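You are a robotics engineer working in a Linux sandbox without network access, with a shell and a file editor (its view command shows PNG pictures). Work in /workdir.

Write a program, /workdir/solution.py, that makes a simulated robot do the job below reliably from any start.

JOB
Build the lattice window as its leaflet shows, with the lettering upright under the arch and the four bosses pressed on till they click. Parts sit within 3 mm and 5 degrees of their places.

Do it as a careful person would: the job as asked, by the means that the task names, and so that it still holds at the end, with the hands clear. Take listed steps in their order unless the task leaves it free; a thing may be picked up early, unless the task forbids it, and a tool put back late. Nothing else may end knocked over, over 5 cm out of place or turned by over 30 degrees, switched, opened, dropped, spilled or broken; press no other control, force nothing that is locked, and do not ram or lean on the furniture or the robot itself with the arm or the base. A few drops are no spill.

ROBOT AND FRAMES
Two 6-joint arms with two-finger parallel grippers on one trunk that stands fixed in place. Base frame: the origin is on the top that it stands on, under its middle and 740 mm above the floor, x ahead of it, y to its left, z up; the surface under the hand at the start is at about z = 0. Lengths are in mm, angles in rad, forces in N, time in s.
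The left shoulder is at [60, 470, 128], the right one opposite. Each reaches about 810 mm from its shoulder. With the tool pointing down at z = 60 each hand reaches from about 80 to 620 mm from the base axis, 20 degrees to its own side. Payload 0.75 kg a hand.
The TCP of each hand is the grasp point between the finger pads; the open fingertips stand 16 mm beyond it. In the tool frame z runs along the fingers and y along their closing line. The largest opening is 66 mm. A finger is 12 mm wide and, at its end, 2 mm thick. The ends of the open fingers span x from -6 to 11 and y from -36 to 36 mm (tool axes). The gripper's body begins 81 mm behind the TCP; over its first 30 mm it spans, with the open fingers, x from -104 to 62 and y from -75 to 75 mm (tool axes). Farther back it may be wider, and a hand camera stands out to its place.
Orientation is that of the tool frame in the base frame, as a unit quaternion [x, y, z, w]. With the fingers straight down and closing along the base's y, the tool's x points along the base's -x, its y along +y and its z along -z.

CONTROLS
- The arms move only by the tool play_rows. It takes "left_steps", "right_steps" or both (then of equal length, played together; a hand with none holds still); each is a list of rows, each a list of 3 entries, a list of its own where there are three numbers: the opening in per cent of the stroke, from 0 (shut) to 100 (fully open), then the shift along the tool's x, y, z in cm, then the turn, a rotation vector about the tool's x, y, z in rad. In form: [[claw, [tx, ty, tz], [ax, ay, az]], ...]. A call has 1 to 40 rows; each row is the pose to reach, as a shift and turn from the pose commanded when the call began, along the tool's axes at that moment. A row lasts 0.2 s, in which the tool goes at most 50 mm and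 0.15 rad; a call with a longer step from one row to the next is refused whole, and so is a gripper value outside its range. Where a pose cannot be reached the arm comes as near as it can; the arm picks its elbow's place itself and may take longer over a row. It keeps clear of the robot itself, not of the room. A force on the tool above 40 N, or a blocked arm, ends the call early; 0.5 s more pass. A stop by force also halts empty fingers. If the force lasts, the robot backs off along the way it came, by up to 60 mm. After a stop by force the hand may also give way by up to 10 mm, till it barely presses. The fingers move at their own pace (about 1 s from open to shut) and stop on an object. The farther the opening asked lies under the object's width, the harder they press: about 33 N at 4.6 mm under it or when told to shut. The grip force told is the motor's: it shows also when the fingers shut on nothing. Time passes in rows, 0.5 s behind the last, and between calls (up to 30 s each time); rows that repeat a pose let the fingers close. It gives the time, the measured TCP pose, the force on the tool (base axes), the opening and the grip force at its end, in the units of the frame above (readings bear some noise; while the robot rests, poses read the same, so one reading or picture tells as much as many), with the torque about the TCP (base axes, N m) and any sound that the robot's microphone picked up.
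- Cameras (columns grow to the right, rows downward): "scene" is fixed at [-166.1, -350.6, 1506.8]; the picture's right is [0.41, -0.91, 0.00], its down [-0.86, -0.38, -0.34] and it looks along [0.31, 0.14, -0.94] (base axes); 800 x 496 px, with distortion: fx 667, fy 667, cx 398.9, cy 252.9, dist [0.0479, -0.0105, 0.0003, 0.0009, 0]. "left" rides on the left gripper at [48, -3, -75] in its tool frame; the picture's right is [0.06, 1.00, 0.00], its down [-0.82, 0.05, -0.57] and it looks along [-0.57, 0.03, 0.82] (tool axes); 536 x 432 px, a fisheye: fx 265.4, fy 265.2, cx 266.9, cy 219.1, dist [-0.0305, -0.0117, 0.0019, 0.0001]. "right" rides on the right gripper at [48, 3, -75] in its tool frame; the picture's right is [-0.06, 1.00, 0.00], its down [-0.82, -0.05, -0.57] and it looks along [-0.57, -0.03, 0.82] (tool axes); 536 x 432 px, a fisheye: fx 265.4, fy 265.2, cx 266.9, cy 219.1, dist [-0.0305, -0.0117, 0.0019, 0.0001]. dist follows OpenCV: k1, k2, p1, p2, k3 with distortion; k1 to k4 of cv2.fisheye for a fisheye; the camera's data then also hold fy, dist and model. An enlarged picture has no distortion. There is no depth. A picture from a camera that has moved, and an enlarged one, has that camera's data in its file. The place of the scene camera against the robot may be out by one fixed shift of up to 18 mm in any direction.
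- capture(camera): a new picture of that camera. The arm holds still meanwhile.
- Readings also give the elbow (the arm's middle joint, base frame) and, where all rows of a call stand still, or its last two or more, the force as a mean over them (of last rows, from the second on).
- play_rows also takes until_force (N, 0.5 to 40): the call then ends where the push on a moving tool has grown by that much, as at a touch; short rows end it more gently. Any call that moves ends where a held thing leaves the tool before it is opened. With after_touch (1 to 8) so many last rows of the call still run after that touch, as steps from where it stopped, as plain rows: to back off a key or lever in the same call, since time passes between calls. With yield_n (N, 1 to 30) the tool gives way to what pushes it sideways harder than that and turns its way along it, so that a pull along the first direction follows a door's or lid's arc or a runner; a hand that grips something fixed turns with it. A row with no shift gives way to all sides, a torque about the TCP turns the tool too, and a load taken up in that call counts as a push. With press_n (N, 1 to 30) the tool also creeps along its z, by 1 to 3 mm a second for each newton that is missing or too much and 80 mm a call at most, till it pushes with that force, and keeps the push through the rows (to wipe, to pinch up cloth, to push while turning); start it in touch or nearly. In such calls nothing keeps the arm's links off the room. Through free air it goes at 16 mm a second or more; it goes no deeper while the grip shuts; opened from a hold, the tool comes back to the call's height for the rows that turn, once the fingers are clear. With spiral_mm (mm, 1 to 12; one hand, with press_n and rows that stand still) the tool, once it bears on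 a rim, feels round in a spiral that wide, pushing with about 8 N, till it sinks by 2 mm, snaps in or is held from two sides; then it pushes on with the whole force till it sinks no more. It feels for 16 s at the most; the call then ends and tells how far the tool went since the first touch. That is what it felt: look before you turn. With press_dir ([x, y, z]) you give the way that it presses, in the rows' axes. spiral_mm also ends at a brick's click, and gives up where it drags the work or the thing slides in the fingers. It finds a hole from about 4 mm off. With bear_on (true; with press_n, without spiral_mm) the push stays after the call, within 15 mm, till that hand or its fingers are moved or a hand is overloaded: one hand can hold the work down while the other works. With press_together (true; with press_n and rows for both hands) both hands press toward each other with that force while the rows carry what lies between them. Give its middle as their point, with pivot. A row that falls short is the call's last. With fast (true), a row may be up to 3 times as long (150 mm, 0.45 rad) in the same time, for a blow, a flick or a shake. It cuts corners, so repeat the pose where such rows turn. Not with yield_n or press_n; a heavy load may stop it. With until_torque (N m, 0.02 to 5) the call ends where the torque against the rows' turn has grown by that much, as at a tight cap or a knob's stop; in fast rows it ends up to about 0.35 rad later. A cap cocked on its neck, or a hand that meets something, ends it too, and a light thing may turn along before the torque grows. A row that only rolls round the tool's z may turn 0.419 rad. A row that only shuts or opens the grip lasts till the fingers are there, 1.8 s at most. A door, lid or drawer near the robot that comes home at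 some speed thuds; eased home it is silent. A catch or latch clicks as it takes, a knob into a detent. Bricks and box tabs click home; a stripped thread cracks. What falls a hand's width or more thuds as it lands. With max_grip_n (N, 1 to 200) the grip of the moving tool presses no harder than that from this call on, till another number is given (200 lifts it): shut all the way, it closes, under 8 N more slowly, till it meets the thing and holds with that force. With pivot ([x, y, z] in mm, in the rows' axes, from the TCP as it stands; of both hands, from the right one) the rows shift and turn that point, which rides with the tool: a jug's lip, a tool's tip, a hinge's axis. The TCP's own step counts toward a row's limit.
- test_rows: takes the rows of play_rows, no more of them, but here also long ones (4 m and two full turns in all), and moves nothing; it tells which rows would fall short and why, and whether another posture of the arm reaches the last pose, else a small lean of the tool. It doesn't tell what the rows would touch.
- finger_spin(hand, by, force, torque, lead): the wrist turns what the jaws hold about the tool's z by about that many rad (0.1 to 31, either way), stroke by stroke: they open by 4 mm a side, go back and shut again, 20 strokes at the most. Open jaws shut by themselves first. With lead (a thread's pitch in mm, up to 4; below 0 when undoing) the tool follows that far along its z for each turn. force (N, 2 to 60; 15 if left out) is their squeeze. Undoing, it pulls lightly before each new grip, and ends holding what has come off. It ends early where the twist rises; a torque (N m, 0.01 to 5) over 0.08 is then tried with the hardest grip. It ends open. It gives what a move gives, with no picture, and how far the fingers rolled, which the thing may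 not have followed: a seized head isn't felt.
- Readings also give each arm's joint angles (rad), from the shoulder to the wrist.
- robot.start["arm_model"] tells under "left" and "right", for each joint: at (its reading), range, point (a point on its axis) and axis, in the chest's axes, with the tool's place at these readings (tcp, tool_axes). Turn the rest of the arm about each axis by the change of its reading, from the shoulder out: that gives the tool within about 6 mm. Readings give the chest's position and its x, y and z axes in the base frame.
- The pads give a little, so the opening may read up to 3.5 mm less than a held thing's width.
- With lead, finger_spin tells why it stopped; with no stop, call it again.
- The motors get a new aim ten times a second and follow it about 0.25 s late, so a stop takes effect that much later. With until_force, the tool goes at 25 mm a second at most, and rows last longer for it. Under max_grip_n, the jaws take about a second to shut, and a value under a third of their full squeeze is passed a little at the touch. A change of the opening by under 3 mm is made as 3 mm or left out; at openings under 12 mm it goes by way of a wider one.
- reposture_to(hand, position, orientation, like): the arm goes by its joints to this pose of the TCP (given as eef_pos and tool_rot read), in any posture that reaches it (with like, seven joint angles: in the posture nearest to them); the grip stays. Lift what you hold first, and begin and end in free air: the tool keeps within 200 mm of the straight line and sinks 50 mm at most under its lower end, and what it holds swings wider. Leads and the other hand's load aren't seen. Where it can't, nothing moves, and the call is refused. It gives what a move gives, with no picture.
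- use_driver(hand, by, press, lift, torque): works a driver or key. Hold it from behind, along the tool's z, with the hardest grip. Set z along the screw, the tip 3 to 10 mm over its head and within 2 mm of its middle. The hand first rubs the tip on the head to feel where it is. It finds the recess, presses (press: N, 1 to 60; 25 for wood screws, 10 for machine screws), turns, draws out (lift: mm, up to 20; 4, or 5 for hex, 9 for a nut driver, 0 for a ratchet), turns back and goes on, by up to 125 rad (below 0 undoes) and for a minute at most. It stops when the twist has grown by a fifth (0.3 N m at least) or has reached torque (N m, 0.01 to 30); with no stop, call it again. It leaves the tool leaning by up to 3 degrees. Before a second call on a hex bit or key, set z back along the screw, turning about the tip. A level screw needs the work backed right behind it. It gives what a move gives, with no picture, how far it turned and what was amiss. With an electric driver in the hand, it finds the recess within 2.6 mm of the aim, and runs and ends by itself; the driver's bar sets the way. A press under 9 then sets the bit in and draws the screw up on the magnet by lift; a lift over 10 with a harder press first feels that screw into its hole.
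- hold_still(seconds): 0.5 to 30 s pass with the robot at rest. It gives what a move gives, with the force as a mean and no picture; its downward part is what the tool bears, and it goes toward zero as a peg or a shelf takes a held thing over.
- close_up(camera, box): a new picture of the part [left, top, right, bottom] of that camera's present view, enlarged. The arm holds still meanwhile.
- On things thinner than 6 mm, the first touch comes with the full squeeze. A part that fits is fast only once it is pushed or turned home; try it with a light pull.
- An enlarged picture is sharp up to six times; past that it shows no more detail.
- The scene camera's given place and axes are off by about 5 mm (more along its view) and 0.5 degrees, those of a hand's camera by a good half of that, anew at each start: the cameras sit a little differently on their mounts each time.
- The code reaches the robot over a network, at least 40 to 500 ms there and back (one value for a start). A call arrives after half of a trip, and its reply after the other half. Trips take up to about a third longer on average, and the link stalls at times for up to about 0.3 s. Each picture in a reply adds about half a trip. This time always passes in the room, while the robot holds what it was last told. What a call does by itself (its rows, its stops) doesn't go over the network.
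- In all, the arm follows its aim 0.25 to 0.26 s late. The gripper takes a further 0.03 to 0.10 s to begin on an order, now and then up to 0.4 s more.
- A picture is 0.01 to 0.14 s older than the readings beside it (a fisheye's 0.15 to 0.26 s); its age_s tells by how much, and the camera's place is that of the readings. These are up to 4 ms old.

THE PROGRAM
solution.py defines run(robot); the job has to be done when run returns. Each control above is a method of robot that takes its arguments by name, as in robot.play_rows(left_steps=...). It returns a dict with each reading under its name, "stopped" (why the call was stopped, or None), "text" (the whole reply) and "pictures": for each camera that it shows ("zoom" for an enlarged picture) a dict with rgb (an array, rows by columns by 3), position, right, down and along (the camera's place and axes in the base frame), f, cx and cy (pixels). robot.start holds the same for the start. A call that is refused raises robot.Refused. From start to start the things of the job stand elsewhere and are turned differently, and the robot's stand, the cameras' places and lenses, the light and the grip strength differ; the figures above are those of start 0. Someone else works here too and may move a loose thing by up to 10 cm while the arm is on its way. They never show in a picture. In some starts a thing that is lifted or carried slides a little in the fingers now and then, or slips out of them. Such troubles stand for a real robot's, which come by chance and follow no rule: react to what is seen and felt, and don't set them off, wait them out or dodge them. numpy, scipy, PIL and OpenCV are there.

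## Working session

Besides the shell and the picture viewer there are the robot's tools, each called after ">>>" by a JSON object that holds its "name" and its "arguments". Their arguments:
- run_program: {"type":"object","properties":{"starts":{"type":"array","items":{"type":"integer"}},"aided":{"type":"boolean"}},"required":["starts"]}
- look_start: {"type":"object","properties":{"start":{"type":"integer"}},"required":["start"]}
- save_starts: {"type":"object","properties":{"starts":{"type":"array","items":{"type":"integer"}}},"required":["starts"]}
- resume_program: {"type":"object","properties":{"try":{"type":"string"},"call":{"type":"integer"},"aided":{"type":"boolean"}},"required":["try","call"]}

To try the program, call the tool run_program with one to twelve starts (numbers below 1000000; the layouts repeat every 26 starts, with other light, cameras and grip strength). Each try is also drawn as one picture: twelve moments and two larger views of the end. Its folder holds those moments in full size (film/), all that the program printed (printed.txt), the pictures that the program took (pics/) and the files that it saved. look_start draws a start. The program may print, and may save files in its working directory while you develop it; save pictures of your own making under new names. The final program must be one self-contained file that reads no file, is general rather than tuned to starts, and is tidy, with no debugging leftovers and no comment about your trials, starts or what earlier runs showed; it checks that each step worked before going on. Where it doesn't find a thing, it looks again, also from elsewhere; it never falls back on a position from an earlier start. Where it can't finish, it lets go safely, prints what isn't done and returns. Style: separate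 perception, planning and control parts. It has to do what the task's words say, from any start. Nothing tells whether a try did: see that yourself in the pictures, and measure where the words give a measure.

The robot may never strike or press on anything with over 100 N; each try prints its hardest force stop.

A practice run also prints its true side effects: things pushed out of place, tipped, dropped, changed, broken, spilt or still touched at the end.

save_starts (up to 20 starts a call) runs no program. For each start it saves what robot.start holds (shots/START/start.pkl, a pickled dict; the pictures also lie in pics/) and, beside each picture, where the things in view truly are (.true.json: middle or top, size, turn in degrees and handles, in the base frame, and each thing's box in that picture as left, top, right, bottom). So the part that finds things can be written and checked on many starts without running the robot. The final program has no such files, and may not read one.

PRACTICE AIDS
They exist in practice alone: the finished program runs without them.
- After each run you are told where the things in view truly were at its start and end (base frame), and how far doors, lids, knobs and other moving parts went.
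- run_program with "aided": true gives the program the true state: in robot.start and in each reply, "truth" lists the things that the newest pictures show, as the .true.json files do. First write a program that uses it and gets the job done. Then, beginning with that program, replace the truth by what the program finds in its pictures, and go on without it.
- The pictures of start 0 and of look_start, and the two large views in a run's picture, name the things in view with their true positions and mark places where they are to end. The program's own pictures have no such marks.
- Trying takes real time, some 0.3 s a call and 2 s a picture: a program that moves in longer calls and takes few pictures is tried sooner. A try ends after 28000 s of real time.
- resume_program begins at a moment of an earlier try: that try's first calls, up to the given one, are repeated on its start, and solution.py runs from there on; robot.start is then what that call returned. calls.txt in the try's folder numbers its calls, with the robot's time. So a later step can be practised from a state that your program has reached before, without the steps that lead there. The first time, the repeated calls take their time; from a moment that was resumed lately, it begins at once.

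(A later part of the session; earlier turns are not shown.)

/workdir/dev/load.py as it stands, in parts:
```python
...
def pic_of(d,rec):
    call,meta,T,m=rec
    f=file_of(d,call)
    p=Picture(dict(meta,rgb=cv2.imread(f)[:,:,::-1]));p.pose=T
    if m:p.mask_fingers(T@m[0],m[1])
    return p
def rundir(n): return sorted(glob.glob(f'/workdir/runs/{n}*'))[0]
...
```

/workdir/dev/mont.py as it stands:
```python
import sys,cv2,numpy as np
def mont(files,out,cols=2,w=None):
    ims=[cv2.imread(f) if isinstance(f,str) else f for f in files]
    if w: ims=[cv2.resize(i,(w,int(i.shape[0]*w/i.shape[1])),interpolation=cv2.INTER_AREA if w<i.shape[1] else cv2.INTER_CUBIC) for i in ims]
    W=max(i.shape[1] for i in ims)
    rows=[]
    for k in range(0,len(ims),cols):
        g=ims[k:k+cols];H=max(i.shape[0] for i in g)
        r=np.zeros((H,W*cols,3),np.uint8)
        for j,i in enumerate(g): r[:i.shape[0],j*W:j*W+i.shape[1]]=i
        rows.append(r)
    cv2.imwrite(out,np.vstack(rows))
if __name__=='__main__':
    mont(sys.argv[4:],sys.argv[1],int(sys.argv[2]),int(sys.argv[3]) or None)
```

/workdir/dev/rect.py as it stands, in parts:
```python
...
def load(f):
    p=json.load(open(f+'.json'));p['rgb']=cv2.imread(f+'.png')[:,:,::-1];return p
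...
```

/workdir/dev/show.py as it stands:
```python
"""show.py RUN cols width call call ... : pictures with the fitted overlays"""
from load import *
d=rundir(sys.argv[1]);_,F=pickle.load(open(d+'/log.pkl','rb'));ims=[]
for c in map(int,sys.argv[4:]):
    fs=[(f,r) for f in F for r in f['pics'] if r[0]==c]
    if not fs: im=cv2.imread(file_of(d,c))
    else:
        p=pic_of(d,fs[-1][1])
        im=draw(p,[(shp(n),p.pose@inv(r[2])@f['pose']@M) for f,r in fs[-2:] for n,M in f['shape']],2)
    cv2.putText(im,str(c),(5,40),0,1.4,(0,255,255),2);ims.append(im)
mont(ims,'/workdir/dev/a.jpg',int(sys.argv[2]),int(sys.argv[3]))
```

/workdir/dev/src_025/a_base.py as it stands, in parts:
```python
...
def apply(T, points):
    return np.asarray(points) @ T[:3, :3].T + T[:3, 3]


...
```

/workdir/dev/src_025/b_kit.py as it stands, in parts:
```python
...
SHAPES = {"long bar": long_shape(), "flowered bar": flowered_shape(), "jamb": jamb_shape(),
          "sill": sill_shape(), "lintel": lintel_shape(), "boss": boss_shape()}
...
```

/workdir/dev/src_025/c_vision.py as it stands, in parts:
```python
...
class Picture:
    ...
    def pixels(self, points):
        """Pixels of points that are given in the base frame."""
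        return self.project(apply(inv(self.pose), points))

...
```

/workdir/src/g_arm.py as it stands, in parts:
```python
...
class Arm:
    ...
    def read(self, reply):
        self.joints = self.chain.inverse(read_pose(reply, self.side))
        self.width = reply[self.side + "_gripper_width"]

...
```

```bash
cd /workdir && cat src/a_base.py | sed -n 1,110p; grep -n "^def \|^class \|    def " src/b_kit.py src/c_vision.py src/d_scene.py
```

```text
"""Builds the lattice window: three long bars, four flowered bars, two jambs, sill, lintel, four bosses.

The arms are soft and their readings are millimetres off, while the joints of the kit leave under
a millimetre of play. So every part is steered by the hand camera, which measures the held part
and the frame in the same picture.

Parts of this file: geometry, the kit, perception, planning, control, the job.
Lengths are in mm, angles in rad; a pose is a 4 x 4 matrix.
"""
import itertools
from contextlib import suppress
from dataclasses import dataclass, replace
from functools import cached_property

import cv2
import numpy as np
from scipy import ndimage
from scipy.optimize import linear_sum_assignment
from scipy.spatial.transform import Rotation

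# ======================================================================================
# Geometry
# ======================================================================================

SIDES = ("left", "right")
UP = np.array([0.0, 0.0, 1.0])
TIP = np.array([3.0, 0.0, 16.0])


def rot(vector):
    return cv2.Rodrigues(np.array(vector, float))[0]


def rotvec(matrix):
    return Rotation.from_matrix(matrix).as_rotvec()


def pose(place=(0, 0, 0), axes=None):
    T = np.eye(4)
    T[:3, 3] = place
    if axes is not None:
        T[:3, :3] = axes
    return T


def flat(x, y, z=0.0, yaw=0.0):
    return pose((x, y, z), rot((0, 0, yaw)))


def inv(T):
    return pose(-T[:3, :3].T @ T[:3, 3], T[:3, :3].T)


def apply(T, points):
    return np.asarray(points) @ T[:3, :3].T + T[:3, 3]


def shifted(T, by):
    return pose(T[:3, 3] + by, T[:3, :3])


def motion(twist):
    """The pose made of a shift (first three) and a rotation vector (last three)."""
    return pose(twist[:3], rot(twist[3:]))


def twist_of(T):
    return np.r_[T[:3, 3], rotvec(T[:3, :3])]


def yaw_of(T):
    return np.arctan2(T[1, 0], T[0, 0])


def level(T, z=0.0):
    return flat(T[0, 3], T[1, 3], z, yaw_of(T))


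def wrap(angle, period=2 * np.pi):
    return (angle + period / 2) % period - period / 2


def norm(vectors):
    return np.linalg.norm(vectors, axis=-1)


def unit(vectors):
    return vectors / np.maximum(norm(vectors), 1e-9)[..., None]


def angle_between(a, b):
    return np.arccos(np.clip(unit(a) @ unit(b), -1, 1))


def read_pose(reply, side):
    return pose(reply[side + "_eef_pos"], Rotation.from_quat(reply[side + "_tool_rot"]).as_matrix())


def hand_pose(tip, heading=0.0, lean=0.0):
    """The tool pointing down with its fingertips at tip; it faces heading and leans back from that."""
    axes = rot((0, 0, heading)) @ rot((0, np.pi - lean, 0))
    return pose(tip - axes @ TIP, axes)


def heading_of(tool):
    return np.arctan2(-tool[0, 1], tool[1, 1])


src/b_kit.py:18:class Shape:
src/b_kit.py:27:    def __init__(self, boxes, colour):
src/b_kit.py:35:    def add_samples(self, points, tangents, step):
src/b_kit.py:41:    def keep_samples(self, chosen):
src/b_kit.py:44:    def add_line(self, a, b, step=UNKNOWN):
src/b_kit.py:51:    def add_ring(self, centre, radii, count, step=UNKNOWN, arc=(0, 2 * np.pi)):
src/b_kit.py:57:    def add_patch(self, corners, z, step):
src/b_kit.py:61:    def add_box(self, box, colour):
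src/b_kit.py:67:    def with_box_edges(self):
src/b_kit.py:85:    def inner_points(self):
src/b_kit.py:92:    def edges(self, eye):
src/b_kit.py:106:    def bodies(self, T):
src/b_kit.py:110:def placed_edges(shape, T, eye):
src/b_kit.py:115:class Tipped(Shape):
src/b_kit.py:118:    def __init__(self, shape, angle):
src/b_kit.py:126:    def edges(self, eye):
src/b_kit.py:129:    def bodies(self, T):
src/b_kit.py:133:class Assembly:
src/b_kit.py:136:    def __init__(self, frame):
src/b_kit.py:139:    def edges(self, eye):
src/b_kit.py:146:    def bodies(self, T):
src/b_kit.py:150:def spans(half, centres, gap=NOTCH):
src/b_kit.py:156:def rectangle(x, y):
src/b_kit.py:160:def frame_shape():
src/b_kit.py:180:def long_shape():
src/b_kit.py:185:def flowered_shape():
src/b_kit.py:196:def paint_band(shape, start, end, diamonds):
src/b_kit.py:208:def bore_holes(shape, x, z):
src/b_kit.py:213:def jamb_shape():
src/b_kit.py:220:def rail_shape(half):
src/b_kit.py:227:def sill_shape():
src/b_kit.py:235:def lintel_shape():
src/b_kit.py:247:def boss_shape(fallen=False):
src/c_vision.py:14:def tones_of(rgb):
src/c_vision.py:20:def goldenness(tones):
src/c_vision.py:25:class Picture:
src/c_vision.py:28:    def __init__(self, data):
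src/c_vision.py:45:    def tones(self):
src/c_vision.py:51:    def project(self, points):
src/c_vision.py:67:    def pixels(self, points):
src/c_vision.py:71:    def mask_fingers(self, tool, opening):
src/c_vision.py:79:    def shows(self, pixels):
src/c_vision.py:83:    def sample(self, pixels, image=None):
src/c_vision.py:88:def cast(eye, targets, bodies):
src/c_vision.py:115:class EdgeProbe:
src/c_vision.py:120:    def __init__(self, picture, shape, T, others, reach):
src/c_vision.py:160:    def travel(self, T):
src/c_vision.py:164:    def jacobian(self, T):
src/c_vision.py:169:    def support(self, blur):
src/c_vision.py:179:    def match(self, travel, blur):
src/c_vision.py:187:class Fit:
src/c_vision.py:190:    def __init__(self, T, score=0.0, count=0, information=None):
src/c_vision.py:198:def fit_pose(pictures, shape, guess, spread, others=(), reaches=(10, 5, 4)):
src/c_vision.py:229:def fit_along(pictures, shape, guess, spread, others, reaches, shifts):
src/c_vision.py:234:def first_unless_beaten(fits, margin=0.02):
src/c_vision.py:238:def search_edges(probes, J, state, reach):
src/d_scene.py:1:class Plan:
src/d_scene.py:6:    def __init__(self, low, high, z):
src/d_scene.py:10:    def view(self, picture):
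src/d_scene.py:15:    def blobs(self, mask, least, most=np.inf, bridges=False):
src/d_scene.py:22:def find_frame(picture, slack=1.0):
src/d_scene.py:40:class Mosaic:
src/d_scene.py:43:    def __init__(self, pictures, left_out):
src/d_scene.py:60:    def table_outline(self, near, earlier):
src/d_scene.py:67:    def leaflet(self, outline):
src/d_scene.py:77:    def patches(self, colour, outline):
src/d_scene.py:96:class Survey:
src/d_scene.py:102:    def __init__(self, pictures, fixtures, known, ground):
src/d_scene.py:106:    def parts(self, patch, colour, kinds):
src/d_scene.py:122:    def identify(self, kinds, run, length):
src/d_scene.py:124:        def merit(part):
src/d_scene.py:128:        def best_of(trials):
src/d_scene.py:139:    def ways(self, kind, T):
src/d_scene.py:159:    def best_pictures(self, part):
src/d_scene.py:160:        def quality(picture):
src/d_scene.py:167:    def examine(self, guess):
src/d_scene.py:191:def share_in_colour(kind, tones):
src/d_scene.py:200:def score_of(finding):
src/d_scene.py:204:class Outline:
src/d_scene.py:207:    def __init__(self, points):
src/d_scene.py:212:    def depth(self, points):
src/d_scene.py:216:def beside(points, T, low, high):
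src/d_scene.py:222:def longest_run(points, width, gap):
src/d_scene.py:238:def placings(kind, run, length, step=np.inf):
src/d_scene.py:248:def come_to_rest(shape, T, bodies):
src/d_scene.py:257:def settle(T):
src/d_scene.py:262:def shows_plain_ring(picture, boss):
src/d_scene.py:268:def lettering_sense(picture, sill):
src/d_scene.py:270:    def strip(ink):
src/d_scene.py:275:    def likeness(ink):
src/d_scene.py:288:class Part:
src/d_scene.py:298:    def shape(self):
src/d_scene.py:302:    def perched(self):
src/d_scene.py:305:    def turned_back(self):
src/d_scene.py:310:    def footprint(self):
src/d_scene.py:313:    def is_at(self, other):
src/d_scene.py:320:    def shifts(self, by):
src/d_scene.py:324:    def spread(self, slack, turn):
src/d_scene.py:331:class Bench:
src/d_scene.py:339:    def __init__(self, shoulders):
src/d_scene.py:347:    def robot_bodies(self, trunk, arm):
src/d_scene.py:351:    def tall(self):
src/d_scene.py:355:    def work(self):
src/d_scene.py:358:    def surroundings(self):
src/d_scene.py:361:    def fixtures(self):
src/d_scene.py:364:    def bodies(self, but=None):
src/d_scene.py:367:    def stock(self, kind):
src/d_scene.py:370:    def lacks(self, kinds):
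src/d_scene.py:374:    def take_stock(self, pictures, after_mishap):
```

```bash
cd /workdir/dev && python3 show.py 025_start41 3 520 749 758 764 776 805 831; ls ../runs/025_start41; sed -n 236,279p ../src/b_kit.py
```

```text
calls.txt
film
film.png
log.pkl
notes.txt
own
pics
printed.txt
solution.py
    shape = rail_shape(148)
    shape.keep_samples((shape.points[:, 1] < 12) | (abs(shape.points[:, 0]) > 56))
    for band in ((-143.3, -123.3, 1), (-86.2, 86.2, 9), (123.3, 143.3, 1)):
        paint_band(shape, *band)
    shape.add_ring((0, 13, 15), (54.6, 24.5), 40, np.subtract(RED, TABLE), (0, np.pi))
    for half, top in ((48, 24), (35, 31), (14, 36.4)):
        shape.add_box((-half, half, 12, top, 0, 15), RED)
    shape.hull = np.vstack([shape.hull, shape.boxes[-3:] + [(-7, 7), (0, 1), (0, 1)]])
    return shape


def boss_shape(fallen=False):
    radius, shoulder = 10.95, 9.0
    corners = (radius - 0.1) * np.array([(np.cos(a), np.sin(a)) for a in np.radians((15, 30, 45, 60, 75))])
    shape = Shape([(-x, x, -y, y, 0, shoulder) for x, y in corners] + [(-4, 4, -4, 4, 0, HEIGHT)], BRASS)
    shape.add_ring((0, 0, 0.2), radius, 48, (0, 0, 0) if fallen else np.subtract(BRASS, TABLE))
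    shape.add_ring((0, 0, 0), 3.95, 24, (0, 0, 0))
    shape.add_ring((0, 0, shoulder), radius, 48, (0, 0, 0))
    shape.posts.append((0, 0, radius, 0, shoulder))
    return shape


FRAME = frame_shape()
SHAPES = {"long bar": long_shape(), "flowered bar": flowered_shape(), "jamb": jamb_shape(),
          "sill": sill_shape(), "lintel": lintel_shape(), "boss": boss_shape()}

KINDS_BY_COLOUR = {RED: ("jamb", "sill", "lintel"), BRASS: ("boss",), PINE: ("long bar", "flowered bar")}

# The shapes of a part upright, on its side and upside down. A boss then leans on its dome and its rim.
POSTURES = {kind: [shape, Tipped(shape, np.pi / 2), Tipped(shape, np.pi)] for kind, shape in SHAPES.items()}
POSTURES["boss"][1:] = [Tipped(boss_shape(fallen=True), angle) for angle in (np.pi / 2, 2.68)]

# The leaflet's steps in their order: the seats of each kind of part, in the frame's axes.
SEATS = {"long bar": [flat(0, y, PANE_TOP) for y in ROWS],
         "flowered bar": [flat(x, 0, PANE_TOP, np.pi / 2) for x in COLUMNS],
         "jamb": [flat(x, 0, FRAME_TOP, np.pi / 2) for x in (-PIN_X, PIN_X)],
         "sill": [flat(0, -PIN_Y, FRAME_TOP)],
         "lintel": [flat(0, PIN_Y, FRAME_TOP)],
         "boss": [flat(x, y, FRAME_TOP + HEIGHT) for x, y in PINS]}

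# How far above its seat a part first meets the rim of its slot or the tip of its pin.
ENTRY = {"long bar": 16, "flowered bar": 16, "jamb": 25, "sill": 17, "lintel": 17, "boss": 9}
```

View /workdir/dev/a.jpg

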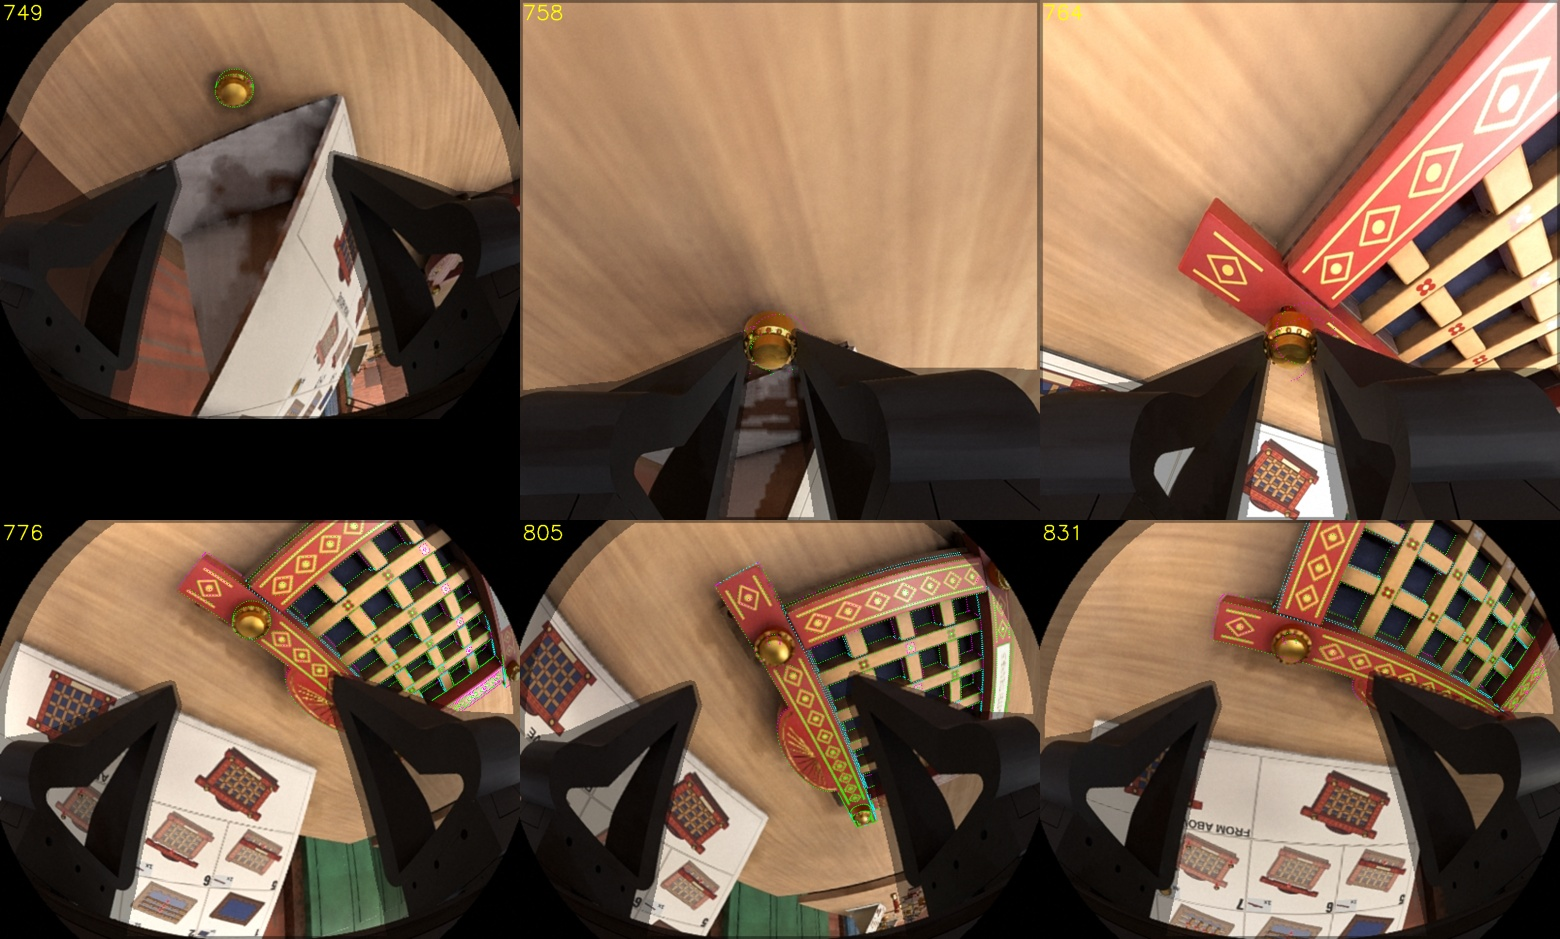

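```bash
cd /workdir && cat > dev/bs.py <<'EOF'
import sys,re,glob
import numpy as np
for d in sorted(sum((glob.glob(f'/workdir/runs/{r}*') for r in sys.argv[1:]),[])):
    try: L=open(d+'/notes.txt').read().split('\n')
    except: continue
    cur=None
    out=[]
    for l in L:
        if ' MOVE ' in l:
            cur=None
            if 'MOVE boss' in l and 'seat None' not in l:
                cur=dict(head=l.split()[0]+' '+l.split()[3]+' lean '+l.split()[-1],pecks=0,press=[],down='',seated='',peck=''); out.append(cur)
        elif cur is not None:
            v=re.findall(r'\[([^\]]*)\]',l)
            if ' peck ' in l: cur['pecks']+=1; cur['peck']=' '.join(v[0].split()[:3])
            if ' down ' in l: cur['down']=' '.join(v[0].split()[:3])
            if ' SEATED ' in l: cur['seated']=' '.join(v[0].split()[:3])
            if ' press ' in l: cur['press'].append((v[0],v[1]))
    for c in out:
        print(d.split('/')[-1][:3],d.split('start')[-1],c['head'],'| n',c['pecks'],'pk',c['peck'],'| dn',c['down'],'| st',c['seated'],'|',len(c['press']),(c['press'][-1] if c['press'] else ''))
EOF
python3 dev/bs.py 025 019 | tr -d "'(),"; grep -n "heard" runs/025_start41/notes.txt | head
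```

```text
019 27 508 right lean 0.00 | n 0 pk  | dn  | st  | 0 
019 27 525 right lean 0.00 | n 1 pk 0.1 0.3 3.3 | dn 0.2 -0.3 2.4 | st -0. -1.1 0.3 | 6 -1.1 1.1 0.6 0.7 -0.7 22.7
019 27 561 right lean 0.00 | n 1 pk -0.1 -0.1 4.1 | dn 0.5 -1. -1.1 | st 0.6 -0.3 0.8 | 5  0.2 -0.1 -0.3 4.4 3.1 18.2
019 27 597 right lean 0.40 | n 5 pk -0.2 0.6 4.5 | dn -0.1 0.7 4.4 | st -0.6 -0.3 0.9 | 4  0.9 -0.2 0.5 1.5 -4.8 18.4
019 27 668 left lean 0.40 | n 1 pk -0.3 -0.3 2.7 | dn 0. -1.8 1.9 | st -0.4 -0.8 -0. | 5  0.9 -0.1 0.3 3.7 -3.4 16.4
019 28 962 right lean 0.00 | n 1 pk 0.5 0.5 2.8 | dn 0.9 0.2 1.5 | st 0.9 -0.2 -0. | 5 -1.6 0.3 0.  -0.6 1.7 19.3
019 28 1022 right lean 0.00 | n 1 pk 0.4 -0.2 2.5 | dn 0.1 -1.1 -0.4 | st 0.6 -1.1 -4.1 | 0 
019 28 1047 left lean 0.28 | n 1 pk -0. -0.3 3.6 | dn -0. -0.2 1.5 | st -0.5 -0.1 -1.9 | 0 
019 28 1073 right lean 0.40 | n 1 pk -0. 0. 4.8 | dn 0.3 -0.8 2.3 | st 0.3 -0.5 1.2 | 4  0.9 -1.2 0.5 1.7 1.6 18.6
019 29 603 right lean 0.00 | n 1 pk 0.2 0. 2.9 | dn 1.6 -1.4 1.2 | st 0. 0.1 1.4 | 3  1.1 -0.3 1.  3.0 6.8 14.9
019 29 640 right lean 0.00 | n 1 pk -0.3 -0.2 3.5 | dn -0.3 -0.9 -0.5 | st -0.2 0.4 -0.3 | 4  1.1 0.2 -0.  1.9 1.7 15.9
019 29 677 right lean 0.00 | n 1 pk -0. -0. 3.7 | dn 0.7 -0.1 1.2 | st 0.3 0.1 0.4 | 5  0.9 -0.4 0.6 -1.1 0.3 30.2
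019 29 713 right lean 0.15 | n 2 pk -0.5 -0.3 6. | dn -0.2 -0.5 1.4 | st -0.1 0.5 0.8 | 23 -0.3 -0.9 0.6 9.2 -13.6 19.6
465:662    TEXT heard: snap
492:697    TEXT heard: snap
531:744    TEXT heard: snapTraceback (most recent call last):
  File "/workdir/dev/bs.py", line 16, in <module>
    if ' down ' in l: cur['down']=' '.join(v[0].split()[:3])
                                           ~^^^
IndexError: list index out of range
```

```bash
cd /workdir && sed -i "s/            v=re.findall(r'\\\\\[(\[^\\\\\]\]\*)\\\\\]',l)/&\n            if not v: continue/" dev/bs.py && python3 dev/bs.py 025 019_start3 | tr -d "'(),"
```

```text
019 30 549 right lean 0.00 | n 1 pk -0.1 -0.1 2.4 | dn -0.1 0.1 1. | st -0.4 -0.8 -1.7 | 0 
019 30 581 right lean 0.00 | n 1 pk 0.3 0.3 4.5 | dn 0.6 0.1 0.8 | st 0.7 -0.2 -4.1 | 5  1. 0.1 -1.1 3.7 5.7 16.3
019 30 620 left lean 0.28 | n 0 pk  | dn  | st  | 0 
019 30 642 left lean 0.28 | n 1 pk 0.3 -0.1 4.2 | dn 0. -0.8 0.4 | st -0.1 0.4 0.6 | 5  0.9 -0.3 -0.4 1.7 -3.5 16.1
019 30 682 right lean 0.28 | n 1 pk -0. -0.3 3.4 | dn -0.4 -0.7 3. | st 0.4 0.1 2. | 5 0.7 0.2 0.1 -0.9 -1.8 18.7
019 34 525 right lean 0.00 | n 1 pk -0.3 0.1 3.1 | dn -0.2 0.3 1.9 | st 0.1 0.4 -1. | 0 
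019 34 553 right lean 0.00 | n 1 pk 0.1 0.2 3.7 | dn -0.1 0.1 1.3 | st 0.2 -0.1 -0.7 | 5  0.7 -0.1 -0.2 3.0 2.3 19.6
019 34 587 right lean 0.00 | n 1 pk -0.2 -0.1 6. | dn 0.8 0.4 1.8 | st 0.2 -0.2 1.4 | 4 -0.3 -0.1 0.3 2.9 8.9 16.1
019 34 621 right lean 0.15 | n 1 pk -0.3 0.1 3.2 | dn -0.1 -0.1 2.5 | st -0. -0.1 0.2 | 7  0.2 -1.5 0.2 5.7 -8.0 17.9
019 35 501 right lean 0.00 | n 1 pk -0.2 -0.3 4.5 | dn -0.6 -0.4 1.7 | st -0.1 -0.2 1.8 | 6 0.4 1. 1.6 3.7 3.7 18.4
019 35 541 left lean 0.00 | n 1 pk -0.3 -0.3 3.4 | dn -0.4 -0.5 1.7 | st -0.1 -0.3 2.4 | 6  2.2 0.6 -0.4 0.4 -0.6 18.2
019 35 581 right lean 0.00 | n 1 pk -0.1 0.6 3.3 | dn 1.3 0.6 1.5 | st 0.4 -0.2 0.7 | 4 0.1 0. 1.9 2.8 4.0 21.4
019 35 619 right lean 0.28 | n 2 pk -0.1 0.3 5.1 | dn 0. 0.4 2.9 | st -0.3 0. 1.5 | 5  0.5 -0.1 0.2 -1.3 -1.1 20.3
019 36 687 right lean 0.00 | n 1 pk 0.2 0.2 3.2 | dn 0.5 -0. 1.2 | st -0.2 0.1 2.1 | 7  0.1 1.4 -1.2 4.8 3.2 20.8
019 36 728 right lean 0.00 | n 1 pk 0.4 -0.4 2.1 | dn 0.5 -0.9 0.7 | st -1.3 -2.5 -3.1 | 6 -0.9 1.7 -0.3 0.6 1.2 23.2
019 36 771 right lean 0.28 | n 2 pk -0.3 0.3 4.3 | dn -0.9 -0.4 2.9 | st -0.7 -0.1 1.5 | 5 -0.6 -2. -0.3 2.7 -2.9 18.6
019 36 868 left lean 0.00 | n 0 pk  | dn  | st  | 0 
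019 36 894 left lean 0.00 | n 0 pk  | dn  | st  | 0 
019 36 916 left lean 0.00 | n 0 pk  | dn  | st  | 0 
019 36 938 left lean 0.00 | n 0 pk  | dn  | st  | 0 
019 36 960 left lean 0.00 | n 4 pk -0.4 -0.2 4.9 | dn -0.5 -0. 4.2 | st 1.7 -0.4 6.8 | 0 
019 36 1052 left lean 0.40 | n 0 pk  | dn  | st  | 0 
025 37 576 left lean 0.00 | n 1 pk -0.1 0.3 4. | dn -0. -0.5 2.4 | st 0. -0.6 -0.1 | 4 -0. -0.7 0.4 -0.6 3.6 23.7
025 37 621 right lean 0.00 | n 1 pk 0.4 -0.2 4.6 | dn -0.1 -0.6 0.1 | st -0.1 -0. 0.8 | 0 
025 37 651 left lean 0.15 | n 2 pk -0.4 -0.5 4.9 | dn -0.4 -0.7 3.2 | st -0.4 -0.4 1.9 | 5  0. -0.1 0.6 2.5 -0.8 19.0
025 37 701 left lean 0.40 | n 1 pk 0.7 0.5 2.3 | dn -1.3 0.7 1.7 | st 0. 0.9 0.4 | 6 -0.4 -1.2 -0.6 5.5 -7.3 17.8
025 39 450 right lean 0.00 | n 1 pk -0.6 0.4 3. | dn -0.1 -0.3 1.7 | st -0.1 -0.6 -0.6 | 4 0.7 0.5 1.  0.9 2.6 18.2
025 39 486 right lean 0.00 | n 1 pk -0.2 -0.8 4.3 | dn -0.1 -0.7 -0.6 | st -0.4 0.2 -1.3 | 6 0.4 0.2 0.1 4.4 5.7 20.2
025 39 525 left lean 0.00 | n 1 pk 0.2 0.5 3.6 | dn 0.4 0.4 1.6 | st 0.2 -0.4 -2. | 4 1.7 0.7 0.5 6.2 -7.9 17.8
025 39 565 right lean 0.40 | n 7 pk -1.6 -0.6 8.4 | dn 1.6 -3. 5. | st  | 0 
025 39 711 left lean 0.00 | n 1 pk 0.1 0.1 5.1 | dn 0.2 -0.1 2.4 | st 0.1 -0.4 0.6 | 4  0.1 -0.4 0.6 1.3 -1.4 17.1
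025 40 564 right lean 0.00 | n 1 pk 0. -0.5 5.1 | dn 0.8 -0.4 -0.5 | st -0. -0.4 1.7 | 8  1.6 1.4 -0.3 4.5 5.0 21.9
025 40 623 right lean 0.00 | n 1 pk -0.1 0.6 3.1 | dn 0.2 -0.3 2.7 | st -0.6 -0.3 0.7 | 4 1.2 0.9 0.7 2.2 3.0 16.4
025 40 661 right lean 0.28 | n 1 pk -0.3 -0.7 3.1 | dn -0.2 -2.3 2.5 | st -0.7 -0.3 1.5 | 4 -0.3 -0.9 1.5 -0.9 -2.2 17.5
025 40 699 left lean 0.40 | n 2 pk 0.7 0.4 4.1 | dn 0.8 0.3 3. | st 1.2 0.1 2.2 | 5 -0. -1.4 2.  4.9 -4.2 19.0
025 41 626 right lean 0.00 | n 1 pk 0.8 0.1 3.1 | dn 1.1 -0.7 1.3 | st 0.8 -0.6 -0.8 | 4 -0.9 0.4 0.5 2.0 6.0 15.6
025 41 664 left lean 0.00 | n 1 pk 0.1 -0.1 3.1 | dn -0.1 -0.6 1.3 | st -0.6 -0.4 0.7 | 3 -0.3 0.6 1.6 1.8 -1.5 18.2
025 41 699 left lean 0.00 | n 2 pk 0. 0.1 2.6 | dn -1.6 0.6 1.2 | st -0.3 0.6 -0.3 | 5 -0.2 -1.6 2.6 0.7 1.0 24.3
025 41 746 right lean 0.28 | n 1 pk 0.1 0.6 3.2 | dn 0.7 1.2 2.7 | st 0.6 1. -0.6 | 51 -0. 1.9 1.  -5.9 -5.6 38.1
025 42 476 right lean 0.00 | n 1 pk -0.3 -0.4 4. | dn -0.1 0.2 1.2 | st 0.3 -0. -1.2 | 0 
025 42 504 right lean 0.00 | n 1 pk -0.2 -0.2 5.7 | dn -0.2 0. 1.9 | st -0.4 -0.2 -1.4 | 5 0.8 0.5 0.3 5.2 6.1 18.3
025 42 539 left lean 0.00 | n 1 pk 0.1 -0.1 3.5 | dn 0.3 -0.1 1.9 | st 0. -0.5 -1.2 | 4 0.9 0.2 1.1 4.2 -6.0 16.0
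025 42 583 right lean 0.28 | n 7 pk 0.2 0. 11.3 | dn  | st  | 0 
025 42 681 right lean 0.28 | n 1 pk -0.3 -0. 3.6 | dn -0.3 -0. 2.9 | st -0.1 0.4 1.5 | 5  0.7 -0.3 1.5 -0.3 -0.9 21.5
025 43 524 right lean 0.00 | n 1 pk -0.1 -0.3 3.9 | dn -0.1 -0.3 1. | st -0.6 -0.2 0.7 | 4  1. -0.2 1.1 6.3 7.7 16.1
025 43 564 right lean 0.00 | n 1 pk 0.1 -0. 4.5 | dn 0.4 -0.2 1.4 | st 0.4 -0.8 -0.1 | 3 0.7 0.6 2.4 1.1 4.8 17.1
025 43 600 left lean 0.40 | n 1 pk 0.3 -0.2 4.5 | dn -0. 0.2 2.9 | st 0.3 -0.1 1.7 | 5 2.8 0.7 0.9 6.1 -6.9 18.3
025 43 670 left lean 0.00 | n 1 pk -0.3 -0.3 3.8 | dn -0.6 -0.1 2.4 | st -1.5 0.5 -1. | 5  1. -1.2 0.8 -0.4 -0.9 19.5
025 44 553 right lean 0.00 | n 1 pk -0.4 0. 3.6 | dn -0.6 -0. 1.4 | st -0.6 -0.4 0. | 4  0.8 -0.2 -0.5 3.4 7.2 15.1
025 44 590 right lean 0.15 | n 1 pk -0.1 -0.1 5.3 | dn 0.1 -0.3 2.2 | st -0.1 0.4 0.8 | 8  1.7 0.8 -0.  9.7 12.7 19.6
025 44 662 left lean 0.00 | n 1 pk -0.3 -0.5 3.6 | dn -0.7 -0.4 1.6 | st -0.3 -0.3 1. | 0 
025 44 722 left lean 0.00 | n 1 pk 0.2 -0.3 3. | dn -0.9 0.6 1.7 | st -0.4 -0. -1.2 | 4  0.1 -0.1 1.8 -0.9 -1.7 24.1
```

```bash
cd /workdir && cat dev/harness.py dev/r2.py; sed -n 770,780p runs/025_start41/calls.txt | cut -c1-200; awk '$1>=565 && $1<=712' runs/025_start39/notes.txt | grep -v appr | head -70 | cut -c1-120
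```

```text
# ---- development harness ----
import pickle, os, time, io, glob, traceback
np.set_printoptions(precision=1, suppress=True, linewidth=200)
CALLS, LAST, LOG, FITS, TRUTH = [0], [None], [], [], []
OUT = open('notes.txt', 'w') if 'runs' in os.getcwd() else io.StringIO()
def tw(T): return twist_of(T) * [1, 1, 1, 1e3, 1e3, 1e3]
def note(*a):
    print(CALLS[0], *[f'{x:.2f}' if isinstance(x, (float, np.floating)) else ' '.join(str(x).split()) if isinstance(x, np.ndarray) else x for x in a], file=OUT, flush=True)
class Spy:
    def __init__(s, r): s.r = r; s.start = r.start; s.Refused = r.Refused
    def __getattr__(s, n):
        def call(**k):
            CALLS[0] += 1
            rep = getattr(s.r, n)(**k)
            if n in ('capture', 'close_up'):
                os.makedirs('own', exist_ok=True); TRUTH.append((CALLS[0], rep.get('truth')))
                cv2.imwrite('own/%d.png' % CALLS[0], rep['pictures'][k['camera'] if n == 'capture' else 'zoom']['rgb'][:, :, ::-1], [cv2.IMWRITE_PNG_COMPRESSION, 1])
            else:
                LAST[0] = rep
                odd = [l for l in rep['text'].split('\n') if l and not l.startswith(('time', 'left_', 'right_', 'chest', 'left joints allow', 'right joints allow', 'stops so far'))]
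                if odd and n != 'test_rows': note('   TEXT', ' | '.join(odd)[:600])
            return rep
        return call
_send = Arm.send
def send(s, c, **k):
    try: return _send(s, c, **k)
    finally: LOG.append(dict(call=CALLS[0], side=s.side, cmd=s.chain.inverse(s.command), q=s.joints, aim=s.aim, sense=s.sense.copy(), n=len(c), width=s.width, tool=s.tool, force=LAST[0][s.side + '_contact_force'], t=LAST[0]['time']))
Arm.send = send
_init = Picture.__init__
def init(s, d):
    _init(s, d); s.call = CALLS[0]; s.meta = {k: v for k, v in d.items() if k != 'rgb'}; s.masked = None
Picture.__init__ = init
_mask = Picture.mask_fingers
def mask(s, tool, w): _mask(s, tool, w); s.masked = (inv(s.pose) @ tool, w)
Picture.mask_fingers = mask
def names(bodies):
    bodies = [c for sh, T in bodies for c in sh.bodies(T)]
    N = {id(v): k for k, v in SHAPES.items()}; N[id(FRAME)] = 'frame'
    return [(N[id(sh)], T) for sh, T in bodies if id(sh) in N]
_fit = fit_pose
def fit_pose(pictures, shape, guess, spread, others=(), reaches=(10, 5, 4)):
    f = _fit(pictures, shape, guess, spread, others, reaches)
    FITS.append(dict(pics=[(p.call, p.meta, p.pose, p.masked) for p in pictures], shape=names(shape.bodies(np.eye(4))), guess=guess, spread=spread, others=names(others), reaches=reaches, pose=f.pose, score=f.score))
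    return f
KINDS = {'long lattice bar': 'long bar', 'flowered lattice bar': 'flowered bar', 'window jamb': 'jamb', 'window sill': 'sill', 'arched lintel': 'lintel', 'corner boss': 'boss'}
def true_pose(t):
    T = flat(*t['centre'][:2], 0, np.radians(t['yaw']))
    return T @ pose((0, -12, 0)) if 'lintel' in t['name'] else T
def aid(b):
    for t in b.robot.start['truth']:
        if t['name'] == 'window frame': b.bench.frame = true_pose(t)
        elif t['name'] in KINDS: b.bench.loose.append(Part(KINDS[t['name']], true_pose(t)))
def _shared():
    d = {'c' + k: v for k, v in globals().items() if isinstance(v, type) and v.__module__ == Spy.__module__}
    d.update({'s' + k: v for k, v in SHAPES.items()}); d['frame'] = FRAME
    d.update({'p%s%d' % (k, i): s for k, v in POSTURES.items() for i, s in enumerate(v) if i})
    return d
def checkpoint(b):
    ids = {id(v): k for k, v in _shared().items()}; ids[id(b.robot)] = 'robot'
    class P(pickle.Pickler):
        def persistent_id(s, o): return ids.get(id(o))
    os.makedirs('/workdir/dev/ck', exist_ok=True)
    with open('/workdir/dev/ck/%s.pkl' % key_of(LAST[0]), 'wb') as f: P(f).dump((b, CALLS[0]))
    note('CHECKPOINT t', LAST[0]['time'], 'cpu', time.process_time())
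_take = Bench.take_stock
def take(s, pictures, after_mishap):
    if 'runs' in os.getcwd():
        ids = {id(v): k for k, v in _shared().items()}
        class P(pickle.Pickler):
            def persistent_id(s, o): return ids.get(id(o))
        calls = [p.call for p in pictures]
        truth = {(t['name'], tuple(t['centre'])): t for c, ts in TRUTH if c in calls for t in ts or () if t['name'] in KINDS}
        with open('own/stock%d.pkl' % CALLS[0], 'wb') as f: P(f).dump((s, [(p.call, p.meta, p.pose, p.masked) for p in pictures], after_mishap, list(truth.values())))
        if after_mishap:
            have = [p.pose for p in s.loose] + [T for _, T in s.work()[1:]]
            for t in truth.values():
                if min(norm(T[:3, 3] + 8 * UP - t['centre']) for T in have or [np.eye(4)]) > (29 if 'lintel' in t['name'] else 18): note('  TRUE', t['name'], t['centre'], t['yaw'], 'tilt', t.get('tilt'))
    found = _take(s, pictures, after_mishap)
    if after_mishap: note('  FOUND', [(p.kind, p.quarters, round(float(p.score), 2), p.pose[:3, 3].round().tolist(), round(np.degrees(yaw_of(p.pose)))) for p in found])
    return found
Bench.take_stock = take
def key_of(rep): return '_'.join('%.0f' % v for s in SIDES for v in rep[s + '_eef_pos'])
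_checkpoint = checkpoint
def checkpoint(b):
    b.robot.hold_still(seconds=0.5); _checkpoint(b)
_run = run
def run(robot):
    spy = Spy(robot); LAST[0] = robot.start
    try:
        if robot.start['time'] > 0:
            d = _shared(); d['robot'] = spy
            class U(pickle.Unpickler):
                def persistent_load(s, k): return d[k]
            num = lambda k: np.array(k.split('_'), float)
            near = [f for f in glob.glob('/workdir/dev/ck/*.pkl') if abs(num(os.path.basename(f)[:-4]) - num(key_of(robot.start))).max() < 1.5]
            b, CALLS[0] = U(open(max(near, key=os.path.getmtime), 'rb')).load()
            resumed(b)
        else:
            _run(spy)
    except Exception:
        note(traceback.format_exc()); print('CRASH', traceback.format_exc()[-100:])
    finally:
        pickle.dump((LOG, FITS), open('log.pkl', 'wb'))
def resumed(b):
    try: b.build()
    finally: b.stand_back()


def tip_over(b, part):
    st = stances_of
    globals()['stances_of'] = lambda p, r: [t @ Tipped(SHAPES[p.kind], p.quarters * np.pi / 2 + r).place @ inv(p.shape.place) for t in turns_of(p.kind)]
    move = b.planner.aside(part, roll=0.9)
    globals()['stances_of'] = st
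    return move
def resumed(b):
    try:
        for k in range(3):
            part = min(b.bench.stock('flowered bar'), key=lambda p: (-p.quarters, norm(p.pose[:2, 3] - (300, -182))))
            move = b.planner.put_right(part) if part.quarters else tip_over(b, part)
            note('MOVE', part.quarters, move.side, move.cost, move.goal[:3, 3])
            q = part.quarters
            try:
                b.perform(move)
                if not q: b.scout.look_for(part)
            except Mishap as m:
                note('MISHAP', m); b.recover(move, False)
    finally: b.stand_back()
770 1691.2 s play_rows
771 1692.7 s play_rows
772 1694.0 s play_rows
773 1695.6 s play_rows
774 1698.1 s play_rows
775 1699.9 s play_rows
776 1700.4 s capture
777 1702.9 s play_rows
778 1703.3 s capture
779 1706.2 s play_rows
780 1708.9 s play_rows
565 CHECKPOINT t 1001.30 cpu 137.86
565 MOVE boss right 3.78 seat 0 from [ 449.3 -164.1] to [239.4 106.1] grip 0.00 0.40
568   part 0.71 84.00 [-0.2 1. -1.2 0.5 1. 0. ]
571   part 0.72 74.00 [ 0.6 0.4 0.4 -0.2 2.4 -0. ]
572   at grip [ 0.2 1.2 1.4 0.3 -1.4 1. ]
573   width 21.60
575   held 0.75 0.78 40.00 [-0.9 -0.7 1.2 1.2 -6.1 0.3]
578   held 0.78 0.79 38.00 [ 0.5 0.3 0.5 0.6 2.7 -0.3]
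580   frame 0.55 314.69 [-0.2 0.3 0.5 -3.3 0.7 1.2]
581   held 0.72 0.73 39.00 [ 0.7 0.2 1. -2.3 1.6 0.3]
585   hover [ 0. 0.2 13. 0.7 4. 1. ]
586   peck [-0.9 0.2 6.6 -4.8 2.3 -5.5]
590   frame 0.56 334.76 [ 0.1 0. 0.1 -3. 1.4 -0.3]
591   held 0.74 0.74 38.00 [ 0.3 0.1 0.4 -1.1 2.3 0. ]
592   hover [-0.1 -0. 13. -1.4 -0.4 0.4]
593   peck [-0.4 0.1 6.6 -3.8 -0.3 -2.3]
597   frame 0.56 341.15 [ 0.2 0.2 0.2 -2.4 0.9 -0.3]
598   held 0.73 0.73 38.00 [ 0.2 0.1 0.2 -0.3 1.3 -0. ]
599   hover [ 0.8 0.4 12.5 -0.6 -3.3 2. ]
600   peck [ 0.2 0. 6.6 -4. -0.5 2. ]
604   frame 0.56 338.13 [-0.1 0.2 0.5 -3.7 1.3 1. ]
605   held 0.75 0.75 38.00 [ 0.1 0.1 0.1 1.3 0.4 -0.2]
608   hover [-0.9 -0.4 12.6 -1.4 -1.3 2.7]
609   peck [-2.3 0.3 7.4 -0.3 14. -5.4]
613   frame 0.56 332.10 [-0.2 -0. 0.3 -3.5 0.7 -1.3]
614   held 0.50 0.60 36.00 [ 2.5 1. 3.3 5.5 -13.5 0. ]
617   hover [-0.4 0.6 12.5 -2. -2. -4.6]
618   peck [-3. -0.6 10.1 -5.3 17.9 1.1]
622   frame 0.54 310.34 [ 0.1 -0. 0.3 -2. 0.6 -0.3]
623   held 0.29 0.39 44.00 [ 0.7 -3.5 1.7 1. -4. -0.1]
630   hover [-0. -0.5 12.7 -1.1 2.1 -1.1]
631   peck [ 2. -3. 6. -0.6 0.7 4.3]
632   down [ 1.6 -3. 5. -3.3 7.2 4.1]
636   frame 0.51 300.38 [-0.1 -0.1 0.5 -2.9 1.1 -2.3]
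637   held 0.41 0.45 33.00 [-0.5 3.5 -1.3 1.8 -1.7 0. ]
641   hover [-0. 0.2 12.9 -3.1 1. -2.5]
642   peck [-1.6 -0.6 8.4 -5.1 11.7 -2. ]
644 MISHAP the boss does not go in
648   held 0.40 0.48 42.00 [ 1. -2. 1.7 -1.4 -4. 0.7]
655   held 0.48 0.48 43.00 [ 0.2 0.2 0.3 1.9 -3.2 -0. ]
662   held 0.40 0.43 43.00 [ 0.3 0.1 0.1 2. -0.3 -0.2]
669   held 0.46 0.73 27.00 [ 5.1 4.8 5.5 4.2 -4.2 -0.4]
682   blob boss 0 0.74 [ 388.9 -197.2 0. ] 19.89
682   FOUND [('boss', 0, 0.74, [389.0, -197.0, 0.0], 44)]
688   blob boss 0 0.67 [ 388.4 -198.1 0. ] 22.07
688   FOUND [('boss', 0, 0.67, [388.0, -198.0, 0.0], 1)]
689 CHECKPOINT t 1225.50 cpu 151.43
689 MOVE boss right 5.14 seat None from [ 388.4 -198.1] to [180.6 4.8] grip 0.00 0.00
691   part 0.72 82.00 [-0.2 0.7 -2.1 0.4 -0.7 0. ]
693   part 0.73 82.00 [ 0.1 -0.7 -0.2 1.5 0.2 0. ]
694   at grip [ 0.3 -0.1 0. 3. 5.5 3.2]
695   width 21.60
697   held 0.76 0.77 47.00 [-0.1 0.5 0.4 5.4 -2.2 -0. ]
701   held 0.80 0.80 47.00 [ 0. -0. 0.1 2. -1.7 0. ]
711 CHECKPOINT t 1264.20 cpu 162.36
711 MOVE boss left 0.14 seat 0 from [182.3 4.3] to [239.4 106.1] grip 0.00 0.00
```

```bash
cd /workdir && awk '$1>=583 && $1<=650' runs/025_start42/notes.txt | grep -v appr | head -50 | cut -c1-120; ls runs/025_start39/own | sort -n | awk '$1>570 && $1<650' | tr '\n' ' '; echo; ls runs/025_start42/own | sort -n | awk '$1>585 && $1<650' | tr '\n' ' '; cat dev/show.py dev/crop.py
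```

```text
583 CHECKPOINT t 1078.00 cpu 177.10
583 MOVE boss right 1.56 seat 0 from [ 512.5 -293.8] to [238.1 96.1] grip 0.00 0.28
586   part 0.76 84.00 [-1.2 1.9 -0.2 -0.7 -0.8 -0. ]
589   part 0.79 82.00 [ 0.1 0.4 0. -1.5 -0.4 0. ]
590   at grip [-0.8 0.1 -0.4 -2.5 3.8 3.8]
591   width 20.80
593   held 0.85 0.85 36.00 [ 0.2 0. 0.7 2. 2.3 -0.1]
596   held 0.74 0.80 34.00 [-0.7 1.9 2.5 -8.3 -2.7 -0. ]
600   frame 0.62 328.18 [-0.3 0.7 0.4 1.2 0. -1. ]
601   held 0.82 0.81 34.00 [ 0.1 -0.1 0.1 -5.1 -1.3 -0.1]
603   hover [-0.2 0.3 12.9 4.5 -2.4 1.7]
604   peck [ -0.4 -0.9 10. -10.8 0. -5.9]
608   frame 0.64 336.91 [-0.2 0.5 0.2 1.5 -0.2 0.6]
609   held 0.75 0.75 35.00 [-0. 0.1 0.5 10.3 4.7 -0. ]
612   hover [ 0.3 0.4 10.9 2.7 2.5 1.9]
613   peck [ 0.6 -0.4 8.8 -1.8 -1.4 -4.2]
617   frame 0.63 334.57 [-0.1 0.3 0.3 1.1 0.2 -1.9]
618   held 0.59 0.58 35.00 [-0.2 0.2 0.3 14.1 5.2 0.1]
620   hover [ 0.8 0.1 12.1 -3.1 -1. -2.7]
621   peck [ 0.2 -0.1 8.6 -5. -0.6 -3. ]
625   frame 0.60 338.53 [-0.7 0.2 0.2 0.6 0.1 -2.6]
626   held 0.61 0.62 35.00 [-0.1 0.3 0.4 15. 6. 0. ]
629   hover [-0.9 0. 11.7 -0.4 -0.1 1.7]
630   peck [-0.6 0. 9.3 -2.7 -1.7 1.6]
634   frame 0.62 344.40 [-0.2 0.1 0.2 0.2 0.5 -2.7]
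635   held 0.66 0.67 34.00 [-0.1 0.4 0.4 15.3 6.6 -0. ]
636   hover [-0.5 0.4 11.6 -2.5 -0.1 -2.1]
637   peck [-0.2 0.4 8.9 -5.3 -3.8 -3.7]
641   frame 0.62 327.59 [-0.5 0.2 0.3 -2.9 1.3 -2. ]
642   held 0.74 0.74 33.00 [-0.1 0.4 0.4 11.3 5. -0. ]
644   hover [ 0.7 -0.5 11.7 0.4 2.2 -6.9]
645   peck [ 0.5 -0.4 10.7 1.9 -0.1 -6.5]
649   frame 0.60 337.54 [-0.2 -0.2 0. -0.5 0.4 -4.1]
650   held 0.73 0.73 34.00 [-0.2 0.3 0.4 13.1 5.9 -0. ]
58.png 61.png 64.png 571.png 575.png 578.png 580.png 581.png 587.png 590.png 591.png 594.png 597.png 598.png 601.png 604.png 605.png 610.png 613.png 614.png 619.png 622.png 623.png 633.png 636.png 637.png 643.png 645.png 648.png 
61.png 64.png 586.png 589.png 593.png 596.png 600.png 601.png 605.png 608.png 609.png 614.png 617.png 618.png 622.png 625.png 626.png 631.png 634.png 635.png 638.png 641.png 642.png 646.png 649.png """show.py RUN cols width call call ... : pictures with the fitted overlays"""
from load import *
d=rundir(sys.argv[1]);_,F=pickle.load(open(d+'/log.pkl','rb'));ims=[]
for c in map(int,sys.argv[4:]):
    fs=[(f,r) for f in F for r in f['pics'] if r[0]==c]
    if not fs: im=cv2.imread(file_of(d,c))
    else:
        p=pic_of(d,fs[-1][1])
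        im=draw(p,[(shp(n),p.pose@inv(r[2])@f['pose']@M) for f,r in fs[-2:] for n,M in f['shape']],2)
    cv2.putText(im,str(c),(5,40),0,1.4,(0,255,255),2);ims.append(im)
mont(ims,'/workdir/dev/a.jpg',int(sys.argv[2]),int(sys.argv[3]))
"""crop.py RUN half calls... : crops round the last fit in these pictures"""
from load import *
d=rundir(sys.argv[1]);_,F=pickle.load(open(d+'/log.pkl','rb'));ims=[];h=int(sys.argv[2])
for c in map(int,sys.argv[3:]):
    fs=[(f,r) for f in F for r in f['pics'] if r[0]==c and f['shape'] and f['shape'][0][0]=='boss']
    if not fs: continue
    f,r=fs[-1];p=pic_of(d,r);x,y=p.pixels(apply(f['pose'],(0,0,8)))
    im=cv2.getRectSubPix(p.rgb.astype(np.uint8)[:,:,::-1].copy(),(2*h,2*h),(float(x),float(y)))
    im=cv2.resize(im,(320,320),interpolation=cv2.INTER_CUBIC);cv2.putText(im,str(c),(5,25),0,.8,(0,255,255),2);ims.append(im)
mont(ims,'/workdir/dev/a.jpg',6,320)
```

```bash
cd /workdir/dev && cat > crop2.py <<'EOF'
"""crop2.py half RUN:call ... : crops round the last boss fit in these pictures, with the model's rings"""
from load import *
ims=[];h=int(sys.argv[1]);cache={}
for a in sys.argv[2:]:
    if ':' in a: run,a=a.split(':')
    c=int(a);d=rundir(run)
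    if run not in cache: cache[run]=pickle.load(open(d+'/log.pkl','rb'))[1]
    fs=[(f,r) for f in cache[run] for r in f['pics'] if r[0]==c and f['shape'] and f['shape'][0][0]=='boss']
    if not fs: continue
    f,r=fs[0] if len(fs)<2 or fs[1][0]['score']<fs[0][0]['score']+0.03 else fs[1]
    p=pic_of(d,r);x,y=p.pixels(apply(f['pose'],(0,0,8)))
    im=cv2.getRectSubPix(p.rgb.astype(np.uint8)[:,:,::-1].copy(),(2*h,2*h),(float(x),float(y)))
    S=390
    im=cv2.resize(im,(S,S),interpolation=cv2.INTER_CUBIC);cv2.putText(im,str(c),(5,25),0,.8,(0,255,255),2)
    for q in apply(f['pose'],SHAPES['boss'].points):
        u=(p.pixels(q)-(x,y))*S/(2*h)+S/2-.5
        cv2.circle(im,tuple(int(round(v)) for v in u),1,(0,255,0),-1)
    ims.append(im)
mont(ims,'/workdir/dev/a.jpg',4,390)
EOF
python3 crop2.py 55 025_start39:575 581 591 605 025_start42:593 601 609 618 626 650 025_start41:758 764
```

```text
(no output)
```

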